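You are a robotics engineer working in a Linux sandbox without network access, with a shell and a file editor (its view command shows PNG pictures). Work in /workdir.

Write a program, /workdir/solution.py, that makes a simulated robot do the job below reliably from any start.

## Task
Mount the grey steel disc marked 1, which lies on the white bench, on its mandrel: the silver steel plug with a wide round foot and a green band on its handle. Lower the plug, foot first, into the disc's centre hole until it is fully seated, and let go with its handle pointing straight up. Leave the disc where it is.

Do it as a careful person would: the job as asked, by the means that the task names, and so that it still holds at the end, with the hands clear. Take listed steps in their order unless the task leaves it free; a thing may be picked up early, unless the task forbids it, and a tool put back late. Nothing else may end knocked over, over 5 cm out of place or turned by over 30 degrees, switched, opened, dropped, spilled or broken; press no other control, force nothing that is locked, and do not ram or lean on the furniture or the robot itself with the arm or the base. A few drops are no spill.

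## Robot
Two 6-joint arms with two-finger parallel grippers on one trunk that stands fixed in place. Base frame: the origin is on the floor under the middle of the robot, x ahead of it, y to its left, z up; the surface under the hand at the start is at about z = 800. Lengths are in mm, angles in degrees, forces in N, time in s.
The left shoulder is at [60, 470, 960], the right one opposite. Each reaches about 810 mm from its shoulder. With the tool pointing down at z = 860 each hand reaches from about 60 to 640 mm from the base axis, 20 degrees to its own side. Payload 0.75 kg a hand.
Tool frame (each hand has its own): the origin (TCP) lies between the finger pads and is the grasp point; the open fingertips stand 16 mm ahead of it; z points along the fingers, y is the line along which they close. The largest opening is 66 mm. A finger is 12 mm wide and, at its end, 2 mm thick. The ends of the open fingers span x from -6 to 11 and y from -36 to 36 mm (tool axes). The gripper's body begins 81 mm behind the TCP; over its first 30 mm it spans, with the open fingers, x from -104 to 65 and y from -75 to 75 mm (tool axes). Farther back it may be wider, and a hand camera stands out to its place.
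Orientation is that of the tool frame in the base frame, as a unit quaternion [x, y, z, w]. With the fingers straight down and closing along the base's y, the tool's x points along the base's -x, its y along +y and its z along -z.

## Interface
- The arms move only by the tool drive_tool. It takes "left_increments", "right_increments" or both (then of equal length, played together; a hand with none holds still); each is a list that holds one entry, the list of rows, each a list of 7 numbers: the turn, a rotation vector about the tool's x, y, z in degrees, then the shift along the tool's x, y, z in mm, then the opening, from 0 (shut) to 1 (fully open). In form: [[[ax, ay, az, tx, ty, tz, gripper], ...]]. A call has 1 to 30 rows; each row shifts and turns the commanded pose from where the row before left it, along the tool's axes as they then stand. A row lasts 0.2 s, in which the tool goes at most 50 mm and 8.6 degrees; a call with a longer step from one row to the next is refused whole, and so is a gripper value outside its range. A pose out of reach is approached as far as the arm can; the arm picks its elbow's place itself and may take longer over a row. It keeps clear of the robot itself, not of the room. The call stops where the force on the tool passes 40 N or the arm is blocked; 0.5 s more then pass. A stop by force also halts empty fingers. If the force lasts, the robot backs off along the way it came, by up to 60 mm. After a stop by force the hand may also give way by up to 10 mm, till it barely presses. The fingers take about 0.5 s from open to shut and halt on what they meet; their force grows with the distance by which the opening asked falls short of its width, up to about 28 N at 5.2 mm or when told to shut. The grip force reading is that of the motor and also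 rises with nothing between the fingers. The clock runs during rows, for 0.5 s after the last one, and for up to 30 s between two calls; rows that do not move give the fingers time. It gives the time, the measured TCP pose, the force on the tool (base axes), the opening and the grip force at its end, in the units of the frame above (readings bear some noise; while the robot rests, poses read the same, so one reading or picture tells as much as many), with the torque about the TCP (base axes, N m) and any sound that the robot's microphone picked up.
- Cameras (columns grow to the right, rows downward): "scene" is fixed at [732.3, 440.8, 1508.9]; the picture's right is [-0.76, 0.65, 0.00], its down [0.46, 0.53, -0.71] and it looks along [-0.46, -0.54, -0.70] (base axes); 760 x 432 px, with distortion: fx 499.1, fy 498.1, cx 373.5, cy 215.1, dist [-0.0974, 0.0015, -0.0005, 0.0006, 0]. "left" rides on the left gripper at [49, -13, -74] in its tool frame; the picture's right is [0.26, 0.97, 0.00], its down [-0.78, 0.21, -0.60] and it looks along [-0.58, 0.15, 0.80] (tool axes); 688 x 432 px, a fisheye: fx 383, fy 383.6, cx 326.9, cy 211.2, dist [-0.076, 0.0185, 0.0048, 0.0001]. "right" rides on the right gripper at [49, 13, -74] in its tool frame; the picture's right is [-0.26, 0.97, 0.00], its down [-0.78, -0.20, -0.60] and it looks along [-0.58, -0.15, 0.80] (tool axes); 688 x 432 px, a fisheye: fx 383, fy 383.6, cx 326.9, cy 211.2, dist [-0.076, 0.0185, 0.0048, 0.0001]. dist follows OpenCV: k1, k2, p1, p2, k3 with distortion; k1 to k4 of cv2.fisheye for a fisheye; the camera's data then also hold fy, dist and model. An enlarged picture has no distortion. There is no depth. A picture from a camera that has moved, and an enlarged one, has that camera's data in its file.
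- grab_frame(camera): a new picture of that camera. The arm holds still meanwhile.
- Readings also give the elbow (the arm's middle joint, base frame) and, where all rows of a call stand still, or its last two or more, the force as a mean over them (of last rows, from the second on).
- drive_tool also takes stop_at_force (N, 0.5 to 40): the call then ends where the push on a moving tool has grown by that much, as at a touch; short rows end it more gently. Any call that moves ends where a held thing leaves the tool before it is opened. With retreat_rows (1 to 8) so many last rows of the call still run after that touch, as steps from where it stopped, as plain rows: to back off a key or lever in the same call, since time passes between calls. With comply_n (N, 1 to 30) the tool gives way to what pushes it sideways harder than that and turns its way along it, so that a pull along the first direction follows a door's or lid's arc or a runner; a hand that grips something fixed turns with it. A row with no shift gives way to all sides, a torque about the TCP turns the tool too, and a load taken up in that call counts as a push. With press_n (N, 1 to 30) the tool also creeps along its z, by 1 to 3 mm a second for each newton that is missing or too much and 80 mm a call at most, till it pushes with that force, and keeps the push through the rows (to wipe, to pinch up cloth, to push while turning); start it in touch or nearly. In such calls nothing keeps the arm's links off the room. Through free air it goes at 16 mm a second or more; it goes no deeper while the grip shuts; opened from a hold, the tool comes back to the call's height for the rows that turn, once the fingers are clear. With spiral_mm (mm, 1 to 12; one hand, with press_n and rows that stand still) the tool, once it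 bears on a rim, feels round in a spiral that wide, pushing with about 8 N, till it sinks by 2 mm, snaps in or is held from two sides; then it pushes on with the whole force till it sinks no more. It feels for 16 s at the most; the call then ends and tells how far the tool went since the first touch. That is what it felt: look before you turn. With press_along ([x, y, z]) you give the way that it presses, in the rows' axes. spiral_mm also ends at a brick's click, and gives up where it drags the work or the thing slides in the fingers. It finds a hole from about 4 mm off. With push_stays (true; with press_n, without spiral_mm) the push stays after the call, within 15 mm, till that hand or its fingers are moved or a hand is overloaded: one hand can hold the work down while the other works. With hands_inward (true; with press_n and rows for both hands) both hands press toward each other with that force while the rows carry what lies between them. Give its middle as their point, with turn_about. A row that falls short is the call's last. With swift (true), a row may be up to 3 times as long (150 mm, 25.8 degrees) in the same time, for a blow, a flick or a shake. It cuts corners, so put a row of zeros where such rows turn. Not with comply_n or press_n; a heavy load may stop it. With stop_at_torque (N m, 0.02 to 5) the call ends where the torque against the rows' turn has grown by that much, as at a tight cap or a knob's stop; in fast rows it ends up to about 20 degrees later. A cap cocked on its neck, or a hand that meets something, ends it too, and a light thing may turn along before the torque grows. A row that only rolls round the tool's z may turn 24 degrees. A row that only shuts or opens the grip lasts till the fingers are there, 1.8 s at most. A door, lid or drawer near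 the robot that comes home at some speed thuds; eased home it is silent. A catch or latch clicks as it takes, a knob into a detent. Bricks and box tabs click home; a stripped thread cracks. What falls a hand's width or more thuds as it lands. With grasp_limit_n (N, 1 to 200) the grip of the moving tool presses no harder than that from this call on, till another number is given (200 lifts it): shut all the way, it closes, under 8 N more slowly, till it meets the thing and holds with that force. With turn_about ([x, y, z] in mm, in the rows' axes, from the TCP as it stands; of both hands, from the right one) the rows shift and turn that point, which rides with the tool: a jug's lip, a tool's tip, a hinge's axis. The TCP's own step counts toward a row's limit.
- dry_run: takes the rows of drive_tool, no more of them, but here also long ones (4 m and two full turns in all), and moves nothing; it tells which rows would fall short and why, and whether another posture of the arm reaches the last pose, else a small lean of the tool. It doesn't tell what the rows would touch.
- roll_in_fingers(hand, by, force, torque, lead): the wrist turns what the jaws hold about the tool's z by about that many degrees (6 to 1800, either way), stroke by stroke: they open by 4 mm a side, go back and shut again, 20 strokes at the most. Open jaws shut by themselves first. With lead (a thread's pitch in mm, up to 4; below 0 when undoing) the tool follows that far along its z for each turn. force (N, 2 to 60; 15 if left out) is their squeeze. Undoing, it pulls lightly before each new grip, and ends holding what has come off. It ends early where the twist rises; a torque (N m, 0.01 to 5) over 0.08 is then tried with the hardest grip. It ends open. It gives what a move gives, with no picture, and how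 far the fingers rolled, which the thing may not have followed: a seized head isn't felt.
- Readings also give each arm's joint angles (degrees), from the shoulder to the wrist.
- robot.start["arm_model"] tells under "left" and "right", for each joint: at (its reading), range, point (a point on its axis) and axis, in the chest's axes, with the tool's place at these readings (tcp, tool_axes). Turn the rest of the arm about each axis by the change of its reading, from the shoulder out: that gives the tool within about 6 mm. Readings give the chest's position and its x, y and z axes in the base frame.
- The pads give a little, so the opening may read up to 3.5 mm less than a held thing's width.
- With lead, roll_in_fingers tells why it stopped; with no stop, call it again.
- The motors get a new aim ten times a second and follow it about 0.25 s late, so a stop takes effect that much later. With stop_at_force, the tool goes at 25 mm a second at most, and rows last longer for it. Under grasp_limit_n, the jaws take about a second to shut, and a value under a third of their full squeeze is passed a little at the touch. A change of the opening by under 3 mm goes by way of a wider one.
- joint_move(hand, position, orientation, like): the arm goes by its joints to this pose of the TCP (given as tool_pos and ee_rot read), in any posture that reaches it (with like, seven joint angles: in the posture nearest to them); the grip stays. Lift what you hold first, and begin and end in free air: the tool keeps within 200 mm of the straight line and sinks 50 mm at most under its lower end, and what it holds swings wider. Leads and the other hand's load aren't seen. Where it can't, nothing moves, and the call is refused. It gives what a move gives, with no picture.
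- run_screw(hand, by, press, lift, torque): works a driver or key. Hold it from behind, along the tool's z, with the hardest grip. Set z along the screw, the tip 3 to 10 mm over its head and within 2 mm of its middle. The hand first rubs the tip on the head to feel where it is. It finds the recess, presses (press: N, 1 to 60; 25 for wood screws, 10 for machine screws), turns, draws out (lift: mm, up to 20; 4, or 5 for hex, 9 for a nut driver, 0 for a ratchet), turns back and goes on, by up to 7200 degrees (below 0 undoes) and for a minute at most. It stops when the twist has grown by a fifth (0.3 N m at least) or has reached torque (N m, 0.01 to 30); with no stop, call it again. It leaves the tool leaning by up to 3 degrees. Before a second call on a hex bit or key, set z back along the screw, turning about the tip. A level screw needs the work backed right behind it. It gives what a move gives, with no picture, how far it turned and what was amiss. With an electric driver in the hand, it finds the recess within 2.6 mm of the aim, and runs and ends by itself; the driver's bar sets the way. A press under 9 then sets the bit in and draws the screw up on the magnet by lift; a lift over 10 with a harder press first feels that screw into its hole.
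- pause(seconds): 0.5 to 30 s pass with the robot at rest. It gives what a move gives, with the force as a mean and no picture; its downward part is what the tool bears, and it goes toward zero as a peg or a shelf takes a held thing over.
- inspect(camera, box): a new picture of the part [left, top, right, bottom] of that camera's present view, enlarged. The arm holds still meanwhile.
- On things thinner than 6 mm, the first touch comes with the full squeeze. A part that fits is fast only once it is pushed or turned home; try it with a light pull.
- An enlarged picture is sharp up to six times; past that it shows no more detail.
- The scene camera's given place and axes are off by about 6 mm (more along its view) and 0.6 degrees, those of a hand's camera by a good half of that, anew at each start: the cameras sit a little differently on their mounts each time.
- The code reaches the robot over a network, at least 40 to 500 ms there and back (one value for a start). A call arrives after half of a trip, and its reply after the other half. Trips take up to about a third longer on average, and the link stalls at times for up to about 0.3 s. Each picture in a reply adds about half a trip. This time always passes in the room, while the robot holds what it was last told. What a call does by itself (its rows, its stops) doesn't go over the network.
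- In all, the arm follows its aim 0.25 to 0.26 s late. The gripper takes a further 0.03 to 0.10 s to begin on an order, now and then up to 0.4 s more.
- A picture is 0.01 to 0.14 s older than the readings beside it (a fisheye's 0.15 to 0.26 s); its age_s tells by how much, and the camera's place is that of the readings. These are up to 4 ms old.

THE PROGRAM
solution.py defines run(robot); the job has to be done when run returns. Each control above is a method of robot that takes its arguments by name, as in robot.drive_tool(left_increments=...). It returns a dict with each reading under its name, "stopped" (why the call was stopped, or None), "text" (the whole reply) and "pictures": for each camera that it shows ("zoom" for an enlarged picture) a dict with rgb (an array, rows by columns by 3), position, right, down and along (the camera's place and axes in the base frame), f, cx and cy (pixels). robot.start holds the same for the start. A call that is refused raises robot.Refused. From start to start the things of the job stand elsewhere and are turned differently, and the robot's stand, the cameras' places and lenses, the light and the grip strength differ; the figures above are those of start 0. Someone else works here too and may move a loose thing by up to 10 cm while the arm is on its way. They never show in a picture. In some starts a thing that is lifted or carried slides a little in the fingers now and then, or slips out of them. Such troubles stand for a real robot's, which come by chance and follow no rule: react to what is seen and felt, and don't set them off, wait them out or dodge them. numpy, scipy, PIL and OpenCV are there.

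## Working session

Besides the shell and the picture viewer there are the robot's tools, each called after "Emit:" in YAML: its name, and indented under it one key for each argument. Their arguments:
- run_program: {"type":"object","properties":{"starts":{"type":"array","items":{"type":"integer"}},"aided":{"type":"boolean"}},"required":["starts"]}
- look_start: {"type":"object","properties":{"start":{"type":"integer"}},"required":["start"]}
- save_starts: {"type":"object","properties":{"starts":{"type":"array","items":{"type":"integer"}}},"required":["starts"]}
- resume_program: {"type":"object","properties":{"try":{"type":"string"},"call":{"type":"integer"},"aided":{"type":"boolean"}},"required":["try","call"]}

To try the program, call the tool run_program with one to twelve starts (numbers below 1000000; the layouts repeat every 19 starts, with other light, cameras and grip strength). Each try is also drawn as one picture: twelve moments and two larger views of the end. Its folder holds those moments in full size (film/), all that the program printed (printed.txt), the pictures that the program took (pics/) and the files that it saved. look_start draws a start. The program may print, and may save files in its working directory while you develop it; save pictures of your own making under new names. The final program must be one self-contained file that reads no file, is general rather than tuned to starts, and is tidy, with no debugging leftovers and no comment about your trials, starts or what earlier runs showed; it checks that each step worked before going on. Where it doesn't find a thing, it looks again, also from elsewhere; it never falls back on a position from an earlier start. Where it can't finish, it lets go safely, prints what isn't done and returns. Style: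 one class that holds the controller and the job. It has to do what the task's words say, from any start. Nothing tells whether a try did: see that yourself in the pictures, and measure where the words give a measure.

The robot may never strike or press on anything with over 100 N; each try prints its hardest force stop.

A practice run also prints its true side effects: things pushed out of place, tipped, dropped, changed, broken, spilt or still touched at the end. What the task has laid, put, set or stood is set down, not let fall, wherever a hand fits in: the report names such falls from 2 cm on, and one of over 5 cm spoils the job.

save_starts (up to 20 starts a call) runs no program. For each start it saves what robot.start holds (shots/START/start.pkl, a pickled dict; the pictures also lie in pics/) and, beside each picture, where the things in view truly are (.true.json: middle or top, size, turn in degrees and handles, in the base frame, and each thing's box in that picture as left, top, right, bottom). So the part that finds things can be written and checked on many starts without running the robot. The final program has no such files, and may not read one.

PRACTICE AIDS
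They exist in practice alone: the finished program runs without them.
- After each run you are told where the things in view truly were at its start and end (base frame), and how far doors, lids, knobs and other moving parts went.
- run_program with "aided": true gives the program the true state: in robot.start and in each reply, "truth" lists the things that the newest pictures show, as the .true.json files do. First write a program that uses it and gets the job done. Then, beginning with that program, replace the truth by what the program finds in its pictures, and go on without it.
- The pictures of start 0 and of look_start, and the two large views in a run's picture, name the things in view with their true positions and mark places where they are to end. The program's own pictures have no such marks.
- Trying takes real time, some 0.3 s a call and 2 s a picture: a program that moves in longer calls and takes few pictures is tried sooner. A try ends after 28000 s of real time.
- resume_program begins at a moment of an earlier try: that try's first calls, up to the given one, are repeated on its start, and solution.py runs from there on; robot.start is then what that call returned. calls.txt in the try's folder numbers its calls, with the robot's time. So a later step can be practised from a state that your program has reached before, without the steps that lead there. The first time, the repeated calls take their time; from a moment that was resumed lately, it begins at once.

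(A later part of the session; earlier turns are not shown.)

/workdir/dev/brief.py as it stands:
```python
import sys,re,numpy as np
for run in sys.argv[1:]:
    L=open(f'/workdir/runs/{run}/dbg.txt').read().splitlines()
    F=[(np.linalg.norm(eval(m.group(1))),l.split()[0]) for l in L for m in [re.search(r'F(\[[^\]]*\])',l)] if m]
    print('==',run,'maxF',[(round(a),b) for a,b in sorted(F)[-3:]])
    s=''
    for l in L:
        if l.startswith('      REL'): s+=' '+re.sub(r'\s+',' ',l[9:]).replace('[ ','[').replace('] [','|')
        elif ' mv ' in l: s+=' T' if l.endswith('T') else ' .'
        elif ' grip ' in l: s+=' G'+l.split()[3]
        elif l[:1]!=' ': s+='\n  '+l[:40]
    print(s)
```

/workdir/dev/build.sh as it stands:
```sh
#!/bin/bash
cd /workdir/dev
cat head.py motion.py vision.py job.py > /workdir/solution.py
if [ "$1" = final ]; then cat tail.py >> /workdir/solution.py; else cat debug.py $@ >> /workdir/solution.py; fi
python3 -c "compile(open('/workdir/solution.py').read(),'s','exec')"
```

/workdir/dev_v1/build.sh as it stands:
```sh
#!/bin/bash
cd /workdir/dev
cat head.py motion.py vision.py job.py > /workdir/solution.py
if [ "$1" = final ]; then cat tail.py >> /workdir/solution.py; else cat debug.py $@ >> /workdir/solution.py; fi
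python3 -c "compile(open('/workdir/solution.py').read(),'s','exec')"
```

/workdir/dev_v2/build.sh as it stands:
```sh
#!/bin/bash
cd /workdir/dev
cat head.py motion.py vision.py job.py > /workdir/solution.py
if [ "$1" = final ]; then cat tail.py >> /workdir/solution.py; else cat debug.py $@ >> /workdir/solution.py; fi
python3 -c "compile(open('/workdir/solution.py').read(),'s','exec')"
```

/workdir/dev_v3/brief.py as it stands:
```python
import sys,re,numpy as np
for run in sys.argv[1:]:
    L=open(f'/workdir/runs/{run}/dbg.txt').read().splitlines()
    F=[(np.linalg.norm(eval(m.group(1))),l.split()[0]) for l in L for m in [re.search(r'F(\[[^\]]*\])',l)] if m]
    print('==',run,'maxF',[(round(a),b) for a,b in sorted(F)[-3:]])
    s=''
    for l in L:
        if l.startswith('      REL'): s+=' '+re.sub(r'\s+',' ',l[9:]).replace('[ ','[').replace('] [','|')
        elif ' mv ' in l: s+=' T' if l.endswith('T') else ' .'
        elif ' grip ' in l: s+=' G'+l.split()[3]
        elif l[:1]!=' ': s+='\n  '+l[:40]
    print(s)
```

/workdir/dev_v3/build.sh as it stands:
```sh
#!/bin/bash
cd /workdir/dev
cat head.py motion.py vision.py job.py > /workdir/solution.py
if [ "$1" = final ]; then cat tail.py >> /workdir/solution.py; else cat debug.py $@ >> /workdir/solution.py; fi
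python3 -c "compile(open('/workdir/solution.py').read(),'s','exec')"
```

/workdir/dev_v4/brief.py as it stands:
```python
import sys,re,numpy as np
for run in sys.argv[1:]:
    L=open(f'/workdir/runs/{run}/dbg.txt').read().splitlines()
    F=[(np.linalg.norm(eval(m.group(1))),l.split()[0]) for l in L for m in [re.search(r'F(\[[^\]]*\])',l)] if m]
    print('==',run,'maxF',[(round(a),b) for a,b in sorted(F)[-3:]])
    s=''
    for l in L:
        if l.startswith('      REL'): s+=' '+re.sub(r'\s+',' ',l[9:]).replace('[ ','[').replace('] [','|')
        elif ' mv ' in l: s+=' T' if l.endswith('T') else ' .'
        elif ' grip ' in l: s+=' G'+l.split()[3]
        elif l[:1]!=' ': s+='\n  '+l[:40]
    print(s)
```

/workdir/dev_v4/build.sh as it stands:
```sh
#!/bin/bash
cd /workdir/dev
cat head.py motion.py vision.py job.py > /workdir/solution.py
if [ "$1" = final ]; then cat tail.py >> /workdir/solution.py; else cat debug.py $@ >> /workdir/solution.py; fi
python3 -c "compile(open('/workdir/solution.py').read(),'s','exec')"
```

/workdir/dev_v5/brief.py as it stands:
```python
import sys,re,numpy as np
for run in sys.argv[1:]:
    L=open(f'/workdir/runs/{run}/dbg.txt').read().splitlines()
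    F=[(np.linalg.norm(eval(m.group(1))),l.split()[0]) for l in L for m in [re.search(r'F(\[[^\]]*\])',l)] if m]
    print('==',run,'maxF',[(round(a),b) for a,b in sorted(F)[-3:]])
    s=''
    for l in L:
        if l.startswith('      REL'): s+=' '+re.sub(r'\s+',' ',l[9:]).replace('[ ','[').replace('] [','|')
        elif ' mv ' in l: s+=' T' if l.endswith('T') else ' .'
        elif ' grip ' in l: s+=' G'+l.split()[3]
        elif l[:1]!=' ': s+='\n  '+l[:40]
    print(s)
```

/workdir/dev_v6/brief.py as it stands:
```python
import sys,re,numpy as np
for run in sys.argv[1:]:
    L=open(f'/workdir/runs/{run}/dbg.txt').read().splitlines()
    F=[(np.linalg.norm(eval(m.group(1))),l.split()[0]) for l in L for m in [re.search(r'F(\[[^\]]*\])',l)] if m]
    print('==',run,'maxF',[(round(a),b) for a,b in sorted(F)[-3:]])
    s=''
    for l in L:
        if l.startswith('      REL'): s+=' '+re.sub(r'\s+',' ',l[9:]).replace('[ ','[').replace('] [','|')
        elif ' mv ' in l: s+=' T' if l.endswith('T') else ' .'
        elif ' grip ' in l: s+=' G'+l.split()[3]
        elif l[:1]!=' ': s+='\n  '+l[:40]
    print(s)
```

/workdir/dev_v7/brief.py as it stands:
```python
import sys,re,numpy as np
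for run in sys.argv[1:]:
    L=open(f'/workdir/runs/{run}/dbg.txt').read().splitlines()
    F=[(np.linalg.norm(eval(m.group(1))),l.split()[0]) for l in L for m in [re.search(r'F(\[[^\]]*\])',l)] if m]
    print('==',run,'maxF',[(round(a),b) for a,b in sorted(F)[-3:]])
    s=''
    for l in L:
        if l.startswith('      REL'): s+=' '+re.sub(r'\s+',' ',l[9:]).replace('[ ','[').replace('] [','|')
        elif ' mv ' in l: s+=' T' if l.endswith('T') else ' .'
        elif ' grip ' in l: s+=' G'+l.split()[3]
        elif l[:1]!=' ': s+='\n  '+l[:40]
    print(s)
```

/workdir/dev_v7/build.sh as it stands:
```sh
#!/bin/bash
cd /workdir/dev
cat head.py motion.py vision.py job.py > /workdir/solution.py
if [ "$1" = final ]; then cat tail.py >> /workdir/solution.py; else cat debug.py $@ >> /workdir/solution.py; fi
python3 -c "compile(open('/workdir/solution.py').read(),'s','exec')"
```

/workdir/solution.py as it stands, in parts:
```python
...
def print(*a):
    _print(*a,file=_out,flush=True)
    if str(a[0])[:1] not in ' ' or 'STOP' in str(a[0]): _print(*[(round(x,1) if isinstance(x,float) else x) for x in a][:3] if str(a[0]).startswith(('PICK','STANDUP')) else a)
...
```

```bash
cd /workdir && cut -c1-230 runs/038_start575/dbg.txt | sed -n '/^PICK left/,$p' | head -120; python3 dev/brief.py 038_start518 038_start537 038_start556 038_start594
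```

```text
PICK left 42.0 (62.0,) (array([373.7, -30.8, 799.9]), array([-0., -0.,  1.]))
 c31 t=50.5 mv l [296.   86.8 980. ] d=317 err [-1.  -0.8 -1.1] [ 0.2  0.2 -1.3] lead [-0.2 -0.4 -0.8  0.8 -0.5 -1.2] q3,5=118,23 F[-6.4, 12.7, -1.4] w65.8 
   plug v10_c32.jpg (array([375.6, -30.4, 792.4]), array([ 0.1, -2.4]), '160/0.86') bore=[372.0, -37.0, 857.0]/0 stee=[461.0, 95.0, 809.0]/0 cpu 0.1 
 c33 t=53.6 mv l [346.   10.3 925.2] d=107 err [1.8 1.3 1.6] [-0.3  0.1 -0.7] lead [ 0.1 -0.1 -1.  -0.8  0.1  0.9] q3,5=101,20 F[-9.8, 13.6, -0.8] w65.8 
   plug v11_c34.jpg (array([378.8, -35.5, 800. ]), array([-0. ,  0.1]), '161/0.88') bore=[372.0, -37.0, 857.0]/0 stee=[461.0, 95.0, 809.0]/0 cpu 0.2 
 c35 t=57.2 mv l [378.7 -35.3 862. ] d=86 err [-0.6  1.3 -0.5] [ 0.2  0.5 -1.1] lead [ 0.  -0.1 -0.9 -1.1 -0.7  1.3] q3,5=89,18 F[-9.6, 14.2, 3.5] w65.8 
   plug v12_c36.jpg (array([380.4, -34. , 800.2]), array([-0. ,  0.1]), '164/0.91') bore=[372.0, -37.0, 857.0]/0 stee=[461.0, 95.0, 809.0]/0 cpu 0.2 
 c37 grip left 0.0 22.0 32.8 [381.4 -33.2 861.4] twist [ 0.7 -1.8 -0.7] 2.4
SEAT
 c38 t=62.5 mv l [368.  -12.1 861.4] d=25 err [ 0.1  0.6 -0.1] [-0.  -0.1 -0.4] lead [ 0.  -3.4 -0.4 -0.8 -0.2  1. ] q3,5=96,14 F[10.0, -18.9, -11.7] w22.0 T
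   plug v13_c39.jpg (array([365.8, -12.8, 800.1]), array([ 0., -0.]), '153/0.85') bore=[357.0, -16.0, 858.0]/0 stee=[461.0, 95.0, 809.0]/0 cpu 0.1 
      hold [40.8 -2.4 45.7] [-38.1  -0.2]
 c40 t=65.4 mv l [368.1 -11.5 892.2] d=31 err [2.3 0.3 2.7] [ 0.1 -0.2  0.7] lead [-0.  -4.2 -0.8  1.2 -0.9 -1.2] q3,5=94,19 F[0.4, 0.2, -18.5] w22.0 
   plug v14_c41.jpg (array([368.2, -13. , 833.6]), array([-0.2,  0.1]), '152/0.84') bore=[360.0, -16.0, 891.0]/0 stee=[461.0, 95.0, 809.0]/0 cpu 0.1 
      hold [40.5 -2.8 46. ] [-38.   -0.2]
 c42 t=69.9 mv l [468.1  85.  892.3] d=137 err [ 0.5  0.  -1.1] [-0.3  0.4 -0. ] lead [ 0.1 -1.3 -0.2 -1.2 -0.6  1.2] q3,5=98,18 F[-3.9, 3.2, -1.8] w22.0 
   plug v15_c43.jpg (array([465.9,  82.7, 829.9]), array([0.3, 0.3]), '150/0.83') bore=[458.0, 80.0, 887.0]/0 stee=[461.0, 95.0, 809.0]/0 cpu 0.1 
      hold [40.8 -2.7 45.8] [-37.9  -0.3]
   plug v16_c44.jpg (array([465.8,  82.9, 829.8]), array([0.4, 0.2]), '128/0.82') bore=[458.0, 80.0, 887.0]/0 stee=[461.0, 95.0, 809.0]/0 cpu 0.1 
      hold [41.  -2.7 45.7] [-38.1  -0.3]
   disc v16_c44.jpg [(array([469.9,  98.2, 800. ]), array([0.3, 0.1]), '102/0.94')] 
      REL [ -4.2 -15.3  29.8] [0.2 0.1]
 c45 t=73.3 mv l [471.4 101.3 884.4] d=18 err [-0.6 -1.9  2.6] [-0.1 -0.1  1.1] lead [-0.1 -3.9 -0.  -0.7 -0.9  0.6] q3,5=100,16 F[15.0, -16.1, -12.5] w22.0 
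 c46 t=74.6 mv l [471.4 101.3 884.4] d=3 err [-0.1  1.1  0.1] [-0.1  0.1  1.3] lead [ 0.1 -1.  -0.3 -1.5 -0.5  1.7] q3,5=101,15 F[-1.8, -0.4, -1.7] w22.0 
   plug v17_c47.jpg (array([469.1, 100. , 823. ]), array([-0.1,  0.2]), '122/0.78') bore=[461.0, 97.0, 880.0]/0 stee=[461.0, 95.0, 809.0]/0 cpu 0.1 
      hold [40.9 -2.9 46. ] [-37.9  -0.3]
   disc v17_c47.jpg [(array([470.1,  98.1, 799.8]), array([-0.1, -0.1]), '89/0.87')] 
      REL [-1.   1.9 23.2] [-0.   0.3]
 c48 t=77.8 mv l [471.2 101.3 871.5] d=13 err [2.  0.1 8. ] [-0.3 -1.1 -0.2] lead [ 0.1 -0.3 -0.3 -0.3 -0.3  0.7] q3,5=101,13 F[-2.4, 1.4, 4.8] w22.0 T
   plug v18_c49.jpg (array([470.1, 101.1, 818.7]), array([ 0.6, -1.8]), '127/0.81') bore=[463.0, 95.0, 875.0]/2 stee=[461.0, 95.0, 809.0]/0 cpu 0.1 
      hold [42.6 -2.5 43.5] [-39.9  -0.7]
   disc v18_c49.jpg [(array([470.2,  99.3, 800.1]), array([-0.,  0.]), '81/0.94')] 
      REL [-0.   1.8 18.5] [ 0.7 -1.9]
 c50 t=81.0 mv l [470.3 107.9 874.4] d=9 err [-0.1 -1.9  5.5] [-0.5 -0.3  0.2] lead [-0.1 -3.5 -0.1 -0.7 -0.7  0.2] q3,5=103,12 F[16.2, -13.1, -11.1] w22.0 T
 c51 t=83.3 mv l [471.8 104.1 868.9] d=11 err [ 1.5 -2.9  9.9] [-0.8 -1.3 -0.1] lead [-0.2 -0.2 -0.9  0.1  0.  -0.2] q3,5=102,11 F[-13.8, 12.1, 1.3] w22.2 T
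   plug v19_c52.jpg (array([469. , 103.5, 818.1]), array([ 2.1, -5. ]), '125/0.79') bore=[463.0, 95.0, 875.0]/5 stee=[461.0, 95.0, 809.0]/0 cpu 0.1 
      hold [45.4 -1.7 40.4] [-43.1  -1.8]
   disc v19_c52.jpg [(array([471. ,  99.5, 799.8]), array([-0.1, -0. ]), '76/1.00')] 
      REL [-1.9  4.  18.3] [ 2.1 -4.9]
 c53 t=86.2 mv l [471.  106.4 886.8] d=10 err [-0.8 -1.6  2.9] [-0.2  0.   2.5] lead [-0.2 -3.7 -0.   1.7 -1.  -1.9] q3,5=107,4 F[15.0, -14.2, -13.0] w22.1 T
   plug v20_c54.jpg (array([467.3, 102.6, 829. ]), array([ 0.8, -0.5]), '117/0.74') bore=[459.0, 98.0, 886.0]/1 stee=[461.0, 95.0, 809.0]/0 cpu 0.1 
      hold [46.3 -1.5 39.4] [-43.8  -1.7]
   disc v20_c54.jpg [(array([472.5, 101.2, 800.2]), array([-0.1, -0.1]), '84/0.81')] 
      REL [-5.2  1.4 28.8] [ 0.9 -0.4]
 c55 t=88.4 mv l [472.9 105.2 883.7] d=6 err [-2.5 -1.  -1.3] [ 0.2 -0.  -0.3] lead [-0.3 -1.1 -0.5  2.  -0.5 -2.1] q3,5=107,1 F[0.6, -0.6, 1.0] w22.1 
 c56 t=89.8 mv l [472.9 105.2 883.7] d=3 err [-1.1  0.2 -1.2] [ 0.2 -0.  -0.4] lead [-0.2 -2.6 -1.1  0.7 -0.4 -0.6] q3,5=107,1 F[-0.3, 2.3, -10.7] w22.1 
 c57 t=91.2 mv l [472.9 105.2 883.7] d=2 err [-0.6  0.2 -0.7] [ 0.3 -0.2 -0.3] lead [-0.2 -2.6 -1.1  2.5 -0.4 -2.3] q3,5=107,1 F[-4.6, 6.8, -11.4] w22.1 
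   plug v21_c58.jpg (array([470.8, 102.7, 822. ]), array([-0.4, -0.1]), '128/0.81') bore=[462.0, 99.0, 879.0]/0 stee=[461.0, 95.0, 809.0]/0 cpu 0.1 
      hold [46.2 -1.5 39.9] [-43.6  -1.8]
   disc v21_c58.jpg [(array([472.1, 100.8, 799.9]), array([-0.1, -0. ]), '78/0.77')] 
      REL [-1.3  1.9 22.1] [-0.3 -0.1]
 c59 t=94.4 mv l [472.3 105.  870.9] d=12 err [ 2.5 -1.6  9.2] [-1.  -0.8  0.1] lead [-0.1 -0.4 -0.1  1.3 -0.3 -1.2] q3,5=107,-1 F[-2.9, 1.8, 5.3] w22.1 T
   plug v22_c60.jpg (array([472.4, 100.4, 819.4]), array([0., 0.]), '128/0.80') bore=[465.0, 97.0, 876.0]/1 stee=[461.0, 95.0, 809.0]/0 cpu 0.1 
      hold [47.1 -1.7 38.5] [-44.4  -2. ]
   disc v22_c60.jpg [(array([470.8,  99.5, 800.2]), array([-0.1, -0.1]), '84/0.81')] 
      REL [ 1.6  1.  19.3] [0.2 0.1]
 c61 t=97.3 mv l [471.9 104.9 875. ] d=6 err [ 3.2 -0.9  4.8] [-0.3 -0.9 -0.4] lead [ 0.2 -0.9  0.1  5.  -0.3 -4.5] q3,5=108,-2 F[6.3, -6.3, 3.2] w22.2 T
 c62 t=99.7 mv l [473.9 104.  868.8] d=11 err [ 3.8 -1.  10.8] [-1.1 -1.2  0.2] lead [ 0.1 -0.3 -0.5  0.7 -0.1 -0.4] q3,5=108,-3 F[-13.5, 10.6, 6.9] w22.1 T
   plug v23_c63.jpg (array([475.9, 100.4, 819.1]), array([-0.4, -0.3]), '132/0.81') bore=[466.0, 96.0, 876.0]/0 stee=[461.0, 95.0, 809.0]/0 cpu 0.1 
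      hold [47.8 -0.8 37.2] [-45.3  -2.6]
   disc v23_c63.jpg [(array([470.9,  99. , 800.2]), array([-0.3, -0.4]), '97/0.98')] 
      REL [ 5.1  1.5 18.9] [-0.1  0.1]
 c64 t=101.8 mv l [477.8 102.9 886.5] d=7 err [ 0.8 -1.5  1. ] [ 0.  -0.  -0.1] lead [-0.2 -4.2 -0.6  2.4 -0.8 -2.5] q3,5=107,-1 F[2.4, -1.0, -17.5] w22.1 T
   plug v24_c65.jpg (array([476.6,  98.5, 827.4]), array([-0.2,  0.3]), '136/0.85') bore=[468.0, 95.0, 885.0]/0 stee=[461.0, 95.0, 809.0]/0 cpu 0.1 
      hold [47.3 -0.8 37. ] [-45.1  -2.5]
   disc v24_c65.jpg [(array([469.8,  97.3, 799.9]), array([-0.,  0.]), '70/0.92')] 
      REL [ 6.8  1.2 27.5] [-0.2  0.3]
 c66 t=104.1 mv l [471.1 100.7 883. ] d=9 err [2.6 0.3 2.2] [-0.3 -0.2 -0.3] lead [ 0.1 -4.  -0.1 -0.3 -0.5  0.1] q3,5=108,-2 F[13.6, -10.7, -15.1] w22.1 
 c67 t=105.4 mv l [471.1 100.7 883. ] d=3 err [2.2 0.6 2.1] [-0.4 -0.3 -0.2] lead [ 0.2 -2.5 -0.1 -3.1 -0.1  3.1] q3,5=108,-3 F[7.1, -7.3, -7.3] w22.1 
 c68 t=106.8 mv l [471.1 100.7 883. ] d=3 err [0.2 0.3 0.4] [-0.3  0.1 -0.5] lead [ 0.2 -1.1 -0.7  3.2 -0.4 -3.3] q3,5=108,-2 F[-4.6, 4.3, -2.2] w22.1 
   plug v25_c69.jpg (array([469.1,  97.9, 822.4]), array([0.1, 0.2]), '127/0.79') bore=[461.0, 94.0, 880.0]/0 stee=[461.0, 95.0, 809.0]/0 cpu 0.1 
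      hold [47.9 -0.8 37.9] [-45.1  -2.6]
   disc v25_c69.jpg [(array([470.4,  98.5, 799.7]), array([0. , 0.1]), '97/0.92')] 
      REL [-1.3 -0.6 22.7] [0.  0.1]
HANDOVER
   disc v26_c70.jpg [(array([467. ,  83.1, 800. ]), array([-0.4,  0.1]), '195/0.70')] 
   PLACE ('left', array([469.2,  98. , 822.7])) [390. 235. 800.] [405, 778]
 c71 t=109.7 mv l [471.3 100.9 892. ] d=8 err [-0.9 -1.5  2.5] [ 0.1 -0.2 -0.3] lead [-0.2 -3.8 -0.9  0.9 -0.7 -0.9] q3,5=108,-1 F[-1.2, 1.0, -18.6] w22.1 
   plug v27_c72.jpg (array([468.5,  96.4, 833.7]), array([-0.4,  0.1]), '163/0.88') bore=[461.0, 94.0, 891.0]/0 stee=[461.0, 95.0, 809.0]/0 cpu 0.1 
      hold [47.7 -0.9 37.9] [-44.9  -2.6]
 c73 t=113.2 mv l [431.4 168.7 891.8] d=80 err [ 0.5  1.  -0.4] [-0.2  0.4  0.5] lead [ 0.  -3.3 -0.1  1.6 -0.9 -1.5] q3,5=125,-7 F[12.4, -12.2, -14.9] w22.1 
   plug v28_c74.jpg (array([429.2, 166.7, 830.6]), array([0.4, 0.2]), '157/0.85') bore=[420.0, 162.0, 888.0]/1 stee=[461.0, 95.0, 809.0]/0 cpu 0.1 
      hold [47.9 -0.8 37.7] [-44.9  -2.6]
 c75 t=116.8 mv l [392.1 237.9 891.8] d=79 err [-0.4  0.4  0.4] [-0.1 -0.  -0.4] lead [ 0.2 -2.6 -0.2  2.  -0.6 -1.8] q3,5=141,-13 F[12.4, -9.7, -16.6] w22.1 
   plug v29_c76.jpg (array([389.8, 235.3, 831.3]), array([-0.1,  0.1]), '167/0.90') bore=[381.0, 231.0, 888.0]/0 stee=[461.0, 95.0, 809.0]/0 cpu 0.1 
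      hold [47.9 -0.7 37.8] [-44.9  -2.7]
 c77 t=120.6 mv l [391.9 238.2 848.9] d=43 err [ 4.2 -3.8 12.1] [-1.  -2.2  0. ] lead [-0.1  0.4  0.1 -0.8  0.4  0.7] q3,5=142,-24 F[-5.3, 4.1, 16.3] w20.7 T
 c78 grip left 1.0 65.7 0.1 [393.9 236.  853.4] twist [ 1.1 -1.8 -1.2] 2.5
 c79 t=125.7 mv l [393.9 236.  980. ] d=127 err [-1.3 -0.6 -1. ] [-0.2  0.2 -0.1] lead [-0.2 -1.5 -1.   1.6  0.1 -1.9] q3,5=134,6 F[1.1, 0.6, -11.3] w65.7 
PICK left 29.752355978411753 (62.0,) (array([396.4, 230.4, 800.1]), array([-0.,  0.,  1.]))
 c80 t=128.1 mv l [290.8 304.2 980. ] d=123 err [ 0.2  0.1 -1.6] [-0.2  0.1  0.1] lead [ 0.3 -1.  -0.3 -0.3  0.4  0.2] q3,5=140,40 F[11.8, -6.1, 1.1] w65.7 
   plug v30_c81.jpg (array([381.3, 219.5, 798.9]), array([1.2, 0.7]), '150/0.81') bore=[382.0, 226.0, 857.0]/0 stee=[461.0, 95.0, 809.0]/0 cpu 0.1 
 c82 t=131.0 mv l [351.5 247.3 935.8] d=93 err [-2.1 -1.3  0. ] [-0.1 -0.1 -0.3] lead [-0.2  0.1 -1.1  0.1 -0.  -0.2] q3,5=129,31 F[-12.4, 7.1, -1.3] w65.7 
   plug v31_c83.jpg (array([387.7, 224.5, 800.5]), array([-0.3,  0.2]), '148/0.81') bore=[382.0, 226.0, 857.0]/0 stee=[461.0, 95.0, 809.0]/0 cpu 0.1 
 c84 t=134.5 mv l [387.1 225.  862. ] d=85 err [ 1.2 -0.8 -0.6] [ 0.1  0.3 -0.2] lead [ 0.1 -0.3 -0.4 -0.6 -0.6  0.8] q3,5=126,18 F[-11.2, 6.0, 2.9] w65.7 
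   plug v32_c85.jpg (array([389.1, 228.3, 800.3]), array([-0.4, -0.1]), '160/0.90') bore=[382.0, 226.0, 857.0]/0 stee=[461.0, 95.0, 809.0]/0 cpu 0.1 
 c86 t=136.3 mv l [388.7 228.2 862. ] d=4 err [ 0.7 -2.3 -0.4] [-0.1  0.2 -0.3] lead [-0.2 -1.9  0.4 -0.1 -0.4 -0.1] q3,5=126,17 F[11.4, -8.9, -5.4] w65.7 
   plug v33_c87.jpg (array([388.8, 228.1, 799.9]), array([ 0., -0.]), '156/0.88') bore=[382.0, 226.0, 857.0]/0 stee=[461.0, 95.0, 809.0]/0 cpu 0.1 
 c88 grip left 0.0 22.1 33.4 [390.  226.8 861.8] twist [ 0.3 -1.8 -0.7] 2.2
SEAT
 c89 t=141.3 mv l [390.  226.8 892.8] d=31 err [-0.8  0.9 -2.1] [0.  0.4 0.3] lead [-0.  -3.1 -1.   0.1 -0.2 -0.4] q3,5=125,23 F[-1.2, -1.0, -19.2] w22.1 
   plug v34_c90.jpg (array([385.4, 226. , 829.2]), array([0.2, 0. ]), '154/0.87') bore=[380.0, 225.0, 887.0]/0 stee=[461.0, 95.0, 809.0]/0 cpu 0.1 
      hold [32.2 -3.3 52.6] [-28.4  -0.1]
 c91 t=144.8 mv l [431.6 163.8 892.6] d=77 err [ 1.6  1.1 -1. ] [-0.1  0.2  0.3] lead [ 0.3 -1.2 -0.9 -0.3 -0.3  0.2] q3,5=108,29 F[-13.2, 11.7, -6.2] w22.1 
   plug v35_c92.jpg (array([429.3, 163.4, 830.1]), array([0.2, 0.1]), '161/0.91') bore=[424.0, 162.0, 887.0]/0 stee=[461.0, 95.0, 809.0]/0 cpu 0.1 
      hold [32.3 -3.3 52.5] [-28.4  -0.1]
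 c93 t=148.3 mv l [474.3  99.9 892.6] d=77 err [-0.7  0.8 -0.9] [0.1 0.1 0.4] lead [ 0.1 -1.3 -1.2  0.3 -0.2 -0.5] q3,5=88,36 F[-14.5, 15.4, -6.4] w22.1 
   plug v36_c94.jpg (array([469.9,  99.3, 829.9]), array([-0.1,  0.1]), '147/0.84') bore=[464.0, 97.0, 887.0]/0 stee=[461.0, 95.0, 809.0]/0 cpu 0.1 
      hold [32.1 -3.5 52.7] [-28.2  -0.1]
   plug v37_c95.jpg (array([469.9,  99.2, 830. ]), array([-0. ,  0.1]), '124/0.82') bore=[464.0, 97.0, 887.0]/0 stee=[461.0, 95.0, 809.0]/0 cpu 0.1 
      hold [32.  -3.5 52.7] [-28.2  -0. ]
   disc v37_c95.jpg [(array([467. ,  95.8, 799.4]), array([ 0.4, -0.1]), '91/0.91')] 
      REL [ 2.7  3.4 30.6] [-0.5  0.2]
 c96 t=151.0 mv l [470.2  98.2 884.6] d=9 err [-0.5  0.7  0.4] [-0.  -0.   0.1] lead [ 0.2 -1.1 -0.4  0.1 -0.3 -0. ] q3,5=89,36 F[-0.7, 1.2, -1.2] w22.1 
   plug v38_c97.jpg (array([465.9,  97.9, 823.2]), array([ 0. , -0.1]), '130/0.86') bore=[460.0, 96.0, 880.0]/0 stee=[461.0, 95.0, 809.0]/0 cpu 0.1 
      hold [32.4 -3.2 52.7] [-28.3  -0.1]
   disc v38_c97.jpg [(array([467.9,  95.7, 800. ]), array([0., 0.]), '57/1.00')] 
      REL [-2.   2.1 23.2] [ 0.  -0.1]
 c98 t=153.0 mv l [470.5  98.  884.8] d=1 err [-0.7 -0.2  1.1] [0.  0.2 0.1] lead [ 0.  -1.1 -1.   0.1 -0.7 -0.4] q3,5=89,36 F[-16.0, 13.4, -6.8] w22.1 
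 c99 t=154.4 mv l [470.5  98.  884.8] d=1 err [0.4 0.2 0.8] [ 0.  -0.1  0.1] lead [ 0.  -1.1 -0.2  0.3 -0.6 -0.6] q3,5=89,36 F[2.9, -2.4, 0.8] w22.1 
== 038_start518 maxF [(25, 'c60'), (25, 'c44'), (25, 'c19')]
 . .
  PICK right 40 (50.0,) (array([602.6, -92 . . . G0.0
  HANDOVER T T T T G1.0 .
  PICK left 42.0 (62.0,) (array([384. ,  - . . . . G0.0
  SEAT T . . .  [7.8 0.9 31.6|0. 0.1] . . .  [-2.2 2.4 21. |0.3 -0.2] . . .  [-1. 0.4 24.7|0.1 0.6] T  [-0.5 -0.3 17.8|0.3 -0.7] T T  [-0.6 0.1 18.9|1.8 -2.9] T T  [-0.6 3.4 19.1|2.7 -4.4] T  [-2.1 5.2 28.4|0.9 -0.6] . .  [-1.2 2.1 23.4|-0.1 0.1] T  [-1.4 0.2 11.1|-0.8 0.9] T  [-2.2 0.3 1.6|-0.2 0.5] T  [-2.8 0.8 0.9|0.5 -0.4] G1.0 . .  [-0.9 0.6 1.1|0.3 -0.2]
  The foot is 1.2 mm above the bottom, 1.1 .
  Done: the plug is seated in the disc mar
== 038_start537 maxF [(22, 'c42'), (23, 'c21'), (26, 'c17')]
 . .
  PICK right 40 (50.0,) (array([ 602.8, -1 . . . . G0.0
  HANDOVER T T T T T G1.0 .
  PICK left 39.03365074164128 (62.0,) (arr . . . . . G0.0
  SEAT T . .  [-8.1 -3.8 32.9|-0.3 0.1] . . .  [-2.1 1.1 23. |-0. 0.] T  [-1.2 0.2 10.9|-0.3 0.2] T  [-1.2 -0. 1.4|-0.8 0.1] G1.0 . .  [-0.7 0.5 1. |0.3 -0.2]
  The foot is 1.0 mm above the bottom, 0.9 .
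  Done: the plug is seated in the disc mar
== 038_start556 maxF [(22, 'c21'), (24, 'c38'), (26, 'c19')]
 . .
  PICK right 35 (50.0,) (array([584. , -91 . . . G0.0
  HANDOVER T T T T G1.0 .
  PICK left 42.0 (62.0,) (array([368.1, -1 . . . . G0.0
  SEAT . .  [-16.3 3.3 32.5|-0.2 0.1] . . .  [-0.9 0.3 22.9|-0. -0.] T  [-1. -0.1 10.6|-0.6 0.6] T  [-1.5 0.2 1.1|-0.4 0.4] G1.0 . .  [-0.4 0.1 0.5|0.3 -0.2]
  The foot is 0.6 mm above the bottom, 0.5 .
  Done: the plug is seated in the disc mar
== 038_start594 maxF [(23, 'c21'), (24, 'c38'), (26, 'c19')]
 . .
  PICK right 35 (50.0,) (array([591.9, -97 . . . G0.0
  HANDOVER T T T T G1.0 . .
  PICK left 42.0 (62.0,) (array([368.6, -2 . . . G0.0
  SEAT T . . .  [-9. -13.3 33. |-0.7 0.1] . . .  [-0.5 1.5 22. |0.2 0.2] T  [-0.4 -0. 17.5|0.4 -0.6] T T  [-1. -0.2 8.7|0.1 -0.8] T  [-1. -0.4 1.1|-0.1 -0.6] G1.0 . .  [-0.5 0.2 0.5|0.4 -0.2]
  The foot is 0.5 mm above the bottom, 0.5 .
  Done: the plug is seated in the disc mar
```

```bash
cd /workdir && dev/build.sh final && cp -r dev dev_v8 && wc -l solution.py && awk 'length>120{print FILENAME": "FNR": "length}' solution.py; python3 - <<'EOF'
import re,ast
s=open('/workdir/solution.py').read()
t=ast.parse(s)
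print([type(n).__name__+':'+getattr(n,'name','') for n in t.body])
for n in re.findall(r'def (\w+)',s):
    if len(re.findall(r'\b'+n+r'\b',s))<2: print('unused def',n)
for n in set(re.findall(r'\b[A-Z][A-Z_]{2,}\b',s)):
    if len(re.findall(r'\b'+n+r'\b',s))<2: print('once',n)
for f in ast.walk(t):
    if isinstance(f,ast.FunctionDef):
        st={n.id for n in ast.walk(f) if isinstance(n,ast.Name) and isinstance(n.ctx,ast.Store)}|{a.arg for a in f.args.args}
        ld={n.id for n in ast.walk(f) if isinstance(n,ast.Name) and isinstance(n.ctx,ast.Load)}
        u=st-ld-{'_','self'}
        if u: print('unused var',f.name,u)
print(re.findall(r'open\(|truth|pickle|imwrite',s))
EOF
grep -n '#' solution.py | cut -c1-150
```

```text
1189 solution.py
['Expr:', 'Import:', 'Import:', 'ImportFrom:', 'ClassDef:MandrelJob', 'FunctionDef:run']
unused def __init__
once CC_STAT_AREA
once TM_CCOEFF_NORMED
once BORDER_CONSTANT
once TM_CCORR
once INTER_LINEAR
unused var green_patches {'count'}
[]
21:    # The plug's cylinders: from height, to height, radius.
26:    # Where the fingers take the handle to lift the plug, to slide it and to stand it up.
28:    # The room that the standing plug's axis keeps from the disc and the bench's edge: ample and least.
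30:    # How far the pose of a thing on the bench may seem off in a camera: sideways, in height and in tilt.
36:    # How far a joint's command leads it when it turns down (first row) and up (second row):
37:    # for friction, and for the weights of arm and plug for each metre of the tool's lever.
42:    # The shoulder lifts the plug only this far out, and farther for each degree that the tool leans.
45:    # The soft arm gives way outward under a push, so the foot is aimed inward: at these radii, by this much.
56:        # What the cameras have shown of the error in each hand's readings.
59:        # The bench without the dark arms: the brightest that the fixed camera has shown of each spot.
61:        # The disc's base, and the plug's pose while it is free.
63:        # The hand that holds the plug, the plug's pose in its tool frame, the share of weight that it bears.
66:    # ---------------------------------------------------------------- arms
290:    # ---------------------------------------------------------------- geometry
322:    # ---------------------------------------------------------------- cameras
388:    # ---------------------------------------------------------------- outlines
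446:    # ---------------------------------------------------------------- fitting
521:    # ---------------------------------------------------------------- the plug in a picture
563:    # ---------------------------------------------------------------- the disc in a picture
614:    # ---------------------------------------------------------------- looking
833:    # ---------------------------------------------------------------- handling the plug
867:        # The plug is first drawn lengthwise, as far as it takes for its foot not to land on the disc's rim.
893:            # From close by, the foot may hide the handle; and the fingers keep off the disc.
900:                # A stop in the last move means that the fingertips have reached the bench.
959:                # It stands too far out to be lifted with ease, and is first drawn inward.
1021:    # ---------------------------------------------------------------- the job
```

Emit:
run_program:
  starts: [1001,1002,1003,1004,1005,1006,1007,1008,1009,1010]

```text
start 1001: the program ran to its end; ended at 102 s after 57 calls; force stops 0; side effects: none; picture: runs/039_start1001/film.png
truly, at the start (base frame, mm): bore plug middle [420.0, -52.0, 857.0], turned -102.0 degrees; bore of disc one top [427.0, 159.0, 800.0], turned 84.0 degrees; steel disc middle [427.0, 159.0, 809.0], turned 117.0 degrees
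truly, at the end (base frame, mm): bore plug middle [427.0, 159.0, 857.0], turned -75.0 degrees; bore of disc one top [427.0, 159.0, 800.0], turned 84.0 degrees; steel disc middle [427.0, 159.0, 809.0], turned 117.0 degrees; lot card middle [330.0, -680.0, 800.0]; ink pad middle [450.0, -690.0, 808.0], turned 0.0 degrees
Trouble: the plug has slid in the fingers.
The foot is 0.1 mm above the bottom, 0.3 mm off centre, leaning 0.7 degrees.
Done: the plug is seated in the disc marked 1.

start 1002: the program ran to its end; ended at 99 s after 70 calls; force stops 0; side effects: none; picture: runs/039_start1002/film.png
truly, at the start (base frame, mm): bore plug middle [517.0, -186.0, 857.0], turned -102.0 degrees; bore of disc one top [442.0, 212.0, 800.0], turned 136.0 degrees; lot card middle [380.0, -790.0, 801.0]; lot card middle [380.0, -630.0, 800.0]; rubber stamp middle [480.0, -800.0, 837.0], turned -90.0 degrees; steel disc middle [442.0, 212.0, 809.0], turned 169.0 degrees; ink pad middle [500.0, -640.0, 808.0], turned 0.0 degrees; demagnetiser start key middle [609.0, -764.0, 840.0], slid to -0.0 (shut 0.0, open 4.0); lot letter wheel middle [554.0, -1000.0, 926.0], turned to -60.0 degrees (shut -60.0, open 60.0); press ram middle [582.0, -1000.0, 956.0], slid to 0.0 (shut 0.0, open 45.0); demagnetiser switch middle [610.0, -611.0, 839.0], turned to 8.0 degrees (shut 8.0, open -8.0); press lever middle [584.0, -1058.0, 1189.0], turned to -0.0 degrees (shut 0.0, open 100.0)
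truly, at the end (base frame, mm): bore plug middle [442.0, 212.0, 857.0], turned -56.0 degrees; bore of disc one top [442.0, 212.0, 800.0], turned 136.0 degrees; steel disc middle [442.0, 212.0, 809.0], turned 169.0 degrees; lot card middle [380.0, -630.0, 800.0]; ink pad middle [500.0, -640.0, 808.0], turned 0.0 degrees; demagnetiser switch middle [610.0, -611.0, 839.0], turned to 8.0 degrees (shut 8.0, open -8.0)
truly, parts that move: demagnetiser start key slides from 0 (shut) to 4 (open) mm: -0 at the start, -0 to -0 on the way, -0 at the end; lot letter wheel turns from -60 (shut) to 60 (open) degrees: -60 at the start, -60 to -60 on the way, -60 at the end; press ram slides from 0 (shut) to 45 (open) mm: 0 at the start, 0 to 0 on the way, 0 at the end; demagnetiser switch turns from 8 (shut) to -8 (open) degrees: 8 at the start, 8 to 8 on the way, 8 at the end; press lever turns from 0 (shut) to 100 (open) degrees: -0 at the start, -0 to -0 on the way, -0 at the end
The foot is 1.0 mm above the bottom, 0.9 mm off centre, leaning 0.3 degrees.
Done: the plug is seated in the disc marked 1.

start 1003: the program ran to its end; ended at 79 s after 54 calls; force stops 0; side effects: none; picture: runs/039_start1003/film.png
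truly, at the start (base frame, mm): bore plug middle [581.0, 50.0, 857.0], turned -100.0 degrees; bore of disc one top [465.0, 289.0, 800.0], turned -19.0 degrees; steel disc middle [465.0, 289.0, 809.0], turned 14.0 degrees
truly, at the end (base frame, mm): bore plug middle [465.0, 289.0, 857.0], turned -80.0 degrees; bore of disc one top [465.0, 289.0, 800.0], turned -19.0 degrees; steel disc middle [465.0, 289.0, 809.0], turned 14.0 degrees; lot card middle [380.0, -630.0, 800.0]; ink pad middle [500.0, -640.0, 808.0], turned 0.0 degrees; demagnetiser switch middle [609.0, -611.0, 839.0], turned to 8.0 degrees (shut 8.0, open -8.0)
truly, parts that move: demagnetiser switch turns from 8 (shut) to -8 (open) degrees: 8 at the start, 8 to 8 on the way, 8 at the end
The foot is 0.6 mm above the bottom, 0.4 mm off centre, leaning 0.2 degrees.
Done: the plug is seated in the disc marked 1.

start 1004: the program ran to its end; ended at 111 s after 65 calls; force stops 1, the hardest at 40 N; side effects: none; picture: runs/039_start1004/film.png
truly, at the start (base frame, mm): bore plug middle [530.0, -115.0, 857.0], turned -105.0 degrees; bore of disc one top [523.0, 125.0, 800.0], turned -52.0 degrees; steel disc middle [523.0, 125.0, 809.0], turned -19.0 degrees
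truly, at the end (base frame, mm): bore plug middle [523.0, 125.0, 857.0], turned -62.0 degrees; bore of disc one top [523.0, 125.0, 800.0], turned -52.0 degrees; lot card middle [330.0, -630.0, 800.0]; ink pad middle [450.0, -640.0, 808.0], turned 0.0 degrees; demagnetiser switch middle [560.0, -611.0, 839.0], turned to 8.0 degrees (shut 8.0, open -8.0); steel disc middle [523.0, 125.0, 809.0], turned -19.0 degrees
truly, parts that move: demagnetiser switch turns from 8 (shut) to -8 (open) degrees: 8 at the start, 8 to 8 on the way, 8 at the end
Trouble: stopped in row 6 (left hand): the force on the tool passed its limit at 40 N (the readings are from after the stop); the commanded pose is now the measured one.
The foot is 0.7 mm above the bottom, 0.7 mm off centre, leaning 0.4 degrees.
Done: the plug is seated in the disc marked 1.

start 1005: the program ran to its end; ended at 99 s after 62 calls; force stops 0; side effects: none; picture: runs/039_start1005/film.png
truly, at the start (base frame, mm): bore plug middle [486.0, -51.0, 857.0], turned 73.0 degrees; bore of disc one top [382.0, 134.0, 800.0], turned 116.0 degrees; lot card middle [330.0, -680.0, 800.0]; ink pad middle [450.0, -690.0, 808.0], turned 0.0 degrees; steel disc middle [382.0, 134.0, 809.0], turned 149.0 degrees; lot card middle [330.0, -840.0, 801.0]; rubber stamp middle [430.0, -850.0, 837.0], turned -90.0 degrees; demagnetiser switch middle [559.0, -661.0, 839.0], turned to 8.0 degrees (shut 8.0, open -8.0); demagnetiser start key middle [559.0, -814.0, 840.0], slid to -0.0 (shut 0.0, open 4.0); lot letter wheel middle [503.0, -1050.0, 926.0], turned to -60.0 degrees (shut -60.0, open 60.0); demagnetiser middle [675.0, -746.0, 845.0], turned -90.0 degrees; press ram middle [532.0, -1050.0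, 956.0], slid to 0.0 (shut 0.0, open 45.0)
truly, at the end (base frame, mm): bore plug middle [382.0, 134.0, 857.0], turned 108.0 degrees; bore of disc one top [382.0, 134.0, 800.0], turned 116.0 degrees; steel disc middle [382.0, 134.0, 809.0], turned 149.0 degrees; lot card middle [330.0, -680.0, 800.0]; ink pad middle [450.0, -690.0, 808.0], turned 0.0 degrees
truly, parts that move: demagnetiser switch turns from 8 (shut) to -8 (open) degrees: 8 at the start, 8 to 8 on the way, 8 at the end; demagnetiser start key slides from 0 (shut) to 4 (open) mm: -0 at the start, -0 to -0 on the way, -0 at the end; lot letter wheel turns from -60 (shut) to 60 (open) degrees: -60 at the start, -60 to -60 on the way, -60 at the end; press ram slides from 0 (shut) to 45 (open) mm: 0 at the start, 0 to 0 on the way, 0 at the end
The foot is 0.6 mm above the bottom, 0.8 mm off centre, leaning 0.5 degrees.
Done: the plug is seated in the disc marked 1.

start 1006: the program ran to its end; ended at 153 s after 98 calls; force stops 0; side effects: none; picture: runs/039_start1006/film.png
truly, at the start (base frame, mm): bore plug middle [543.0, -42.0, 857.0], turned 165.0 degrees; bore of disc one top [460.0, 173.0, 800.0], turned 44.0 degrees; rubber stamp middle [380.0, -750.0, 837.0], turned -90.0 degrees; lot card middle [280.0, -740.0, 801.0]; ink pad middle [400.0, -590.0, 808.0], turned 0.0 degrees; demagnetiser start key middle [509.0, -714.0, 840.0], slid to -0.0 (shut 0.0, open 4.0); lot card middle [280.0, -580.0, 800.0]; steel disc middle [460.0, 173.0, 809.0], turned 77.0 degrees; lot letter wheel middle [454.0, -950.0, 926.0], turned to -60.0 degrees (shut -60.0, open 60.0); press ram middle [482.0, -950.0, 956.0], slid to 0.0 (shut 0.0, open 45.0); demagnetiser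 middle [625.0, -646.0, 845.0], turned -90.0 degrees; demagnetiser plug middle [722.0, -820.0, 885.0], turned -90.0 degrees; demagnetiser cord middle [691.0, -804.0, 816.0]
truly, at the end (base frame, mm): bore plug middle [460.0, 173.0, 857.0], turned -156.0 degrees; bore of disc one top [460.0, 173.0, 800.0], turned 44.0 degrees; lot card middle [280.0, -580.0, 800.0]; demagnetiser switch middle [510.0, -561.0, 839.0], turned to 8.0 degrees (shut 8.0, open -8.0); ink pad middle [400.0, -590.0, 808.0], turned 0.0 degrees; steel disc middle [460.0, 173.0, 809.0], turned 77.0 degrees; lot card middle [280.0, -740.0, 801.0]; rubber stamp middle [380.0, -750.0, 837.0], turned -90.0 degrees
truly, parts that move: demagnetiser start key slides from 0 (shut) to 4 (open) mm: -0 at the start, -0 to -0 on the way, -0 at the end; lot letter wheel turns from -60 (shut) to 60 (open) degrees: -60 at the start, -60 to -60 on the way, -60 at the end; press ram slides from 0 (shut) to 45 (open) mm: 0 at the start, 0 to 0 on the way, 0 at the end; demagnetiser switch turns from 8 (shut) to -8 (open) degrees: 8 at the start, 8 to 8 on the way, 8 at the end
Trouble: the plug is not where it was.
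Trouble: the plug is not where it was.
The foot is -0.1 mm above the bottom, 0.2 mm off centre, leaning 0.6 degrees.
Done: the plug is seated in the disc marked 1.

start 1007: the program ran to its end; ended at 108 s after 70 calls; force stops 0; side effects: none; picture: runs/039_start1007/film.png
truly, at the start (base frame, mm): bore plug middle [528.0, -78.0, 857.0], turned -118.0 degrees; bore of disc one top [467.0, 187.0, 800.0], turned 102.0 degrees; lot card middle [330.0, -680.0, 800.0]; ink pad middle [450.0, -690.0, 808.0], turned 0.0 degrees; lot card middle [330.0, -840.0, 801.0]; rubber stamp middle [430.0, -850.0, 837.0], turned -90.0 degrees; steel disc middle [467.0, 187.0, 809.0], turned 135.0 degrees; demagnetiser switch middle [559.0, -661.0, 839.0], turned to 8.0 degrees (shut 8.0, open -8.0); demagnetiser start key middle [559.0, -814.0, 840.0], slid to -0.0 (shut 0.0, open 4.0); press ram middle [532.0, -1050.0, 956.0], slid to 0.0 (shut 0.0, open 45.0); demagnetiser middle [675.0, -746.0, 845.0], turned -90.0 degrees
truly, at the end (base frame, mm): bore plug middle [467.0, 187.0, 857.0], turned -67.0 degrees; bore of disc one top [467.0, 187.0, 800.0], turned 102.0 degrees; steel disc middle [467.0, 187.0, 809.0], turned 135.0 degrees; lot card middle [330.0, -680.0, 800.0]; ink pad middle [450.0, -690.0, 808.0], turned 0.0 degrees; demagnetiser switch middle [559.0, -661.0, 839.0], turned to 8.0 degrees (shut 8.0, open -8.0)
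truly, parts that move: demagnetiser switch turns from 8 (shut) to -8 (open) degrees: 8 at the start, 8 to 8 on the way, 8 at the end; demagnetiser start key slides from 0 (shut) to 4 (open) mm: -0 at the start, -0 to -0 on the way, -0 at the end; press ram slides from 0 (shut) to 45 (open) mm: 0 at the start, 0 to 0 on the way, 0 at the end
The foot is 0.8 mm above the bottom, 0.7 mm off centre, leaning 0.2 degrees.
Done: the plug is seated in the disc marked 1.

start 1008: the program ran to its end; ended at 89 s after 58 calls; force stops 0; side effects: none; picture: runs/039_start1008/film.png
truly, at the start (base frame, mm): bore plug middle [407.0, 35.0, 857.0], turned -158.0 degrees; bore of disc one top [452.0, 293.0, 800.0], turned -141.0 degrees; steel disc middle [452.0, 293.0, 809.0], turned -108.0 degrees
truly, at the end (base frame, mm): bore plug middle [452.0, 293.0, 857.0], turned -128.0 degrees; bore of disc one top [452.0, 293.0, 800.0], turned -141.0 degrees; steel disc middle [452.0, 293.0, 809.0], turned -108.0 degrees; lot card middle [380.0, -580.0, 800.0]; ink pad middle [500.0, -590.0, 808.0], turned 0.0 degrees; lot card middle [380.0, -740.0, 801.0]
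truly, parts that move: demagnetiser switch turns from 8 (shut) to -8 (open) degrees: 8 at the start, 8 to 8 on the way, 8 at the end
Trouble: the plug has slid in the fingers.
The foot is 0.5 mm above the bottom, 0.4 mm off centre, leaning 0.2 degrees.
Done: the plug is seated in the disc marked 1.

start 1009: the program ran to its end; ended at 52 s after 38 calls; force stops 0; side effects: none; picture: runs/039_start1009/film.png
truly, at the start (base frame, mm): bore plug middle [387.0, 9.0, 857.0], turned -124.0 degrees; bore of disc one top [558.0, 245.0, 800.0], turned -115.0 degrees; steel disc middle [558.0, 245.0, 809.0], turned -82.0 degrees
truly, at the end (base frame, mm): bore plug middle [558.0, 245.0, 857.0], turned -96.0 degrees; bore of disc one top [558.0, 245.0, 800.0], turned -115.0 degrees; lot card middle [330.0, -630.0, 800.0]; steel disc middle [558.0, 245.0, 809.0], turned -82.0 degrees; ink pad middle [450.0, -640.0, 808.0], turned 0.0 degrees; demagnetiser switch middle [559.0, -611.0, 839.0], turned to 8.0 degrees (shut 8.0, open -8.0)
truly, parts that move: demagnetiser switch turns from 8 (shut) to -8 (open) degrees: 8 at the start, 8 to 8 on the way, 8 at the end
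The foot is 0.6 mm above the bottom, 0.4 mm off centre, leaning 0.3 degrees.
Done: the plug is seated in the disc marked 1.

start 1010: the program ran to its end; ended at 97 s after 67 calls; force stops 0; side effects: none; picture: runs/039_start1010/film.png
truly, at the start (base frame, mm): bore plug middle [452.0, -60.0, 857.0], turned -46.0 degrees; bore of disc one top [423.0, 244.0, 800.0], turned -162.0 degrees; steel disc middle [423.0, 244.0, 809.0], turned -129.0 degrees
truly, at the end (base frame, mm): bore plug middle [423.0, 244.0, 857.0], turned -11.0 degrees; bore of disc one top [423.0, 244.0, 800.0], turned -162.0 degrees; steel disc middle [423.0, 244.0, 809.0], turned -129.0 degrees; lot card middle [380.0, -630.0, 800.0]; ink pad middle [500.0, -640.0, 808.0], turned 0.0 degrees; demagnetiser switch middle [609.0, -611.0, 839.0], turned to 8.0 degrees (shut 8.0, open -8.0)
truly, parts that move: demagnetiser switch turns from 8 (shut) to -8 (open) degrees: 8 at the start, 8 to 8 on the way, 8 at the end
The foot is 0.7 mm above the bottom, 0.8 mm off centre, leaning 0.4 degrees.
Done: the plug is seated in the disc marked 1.
```

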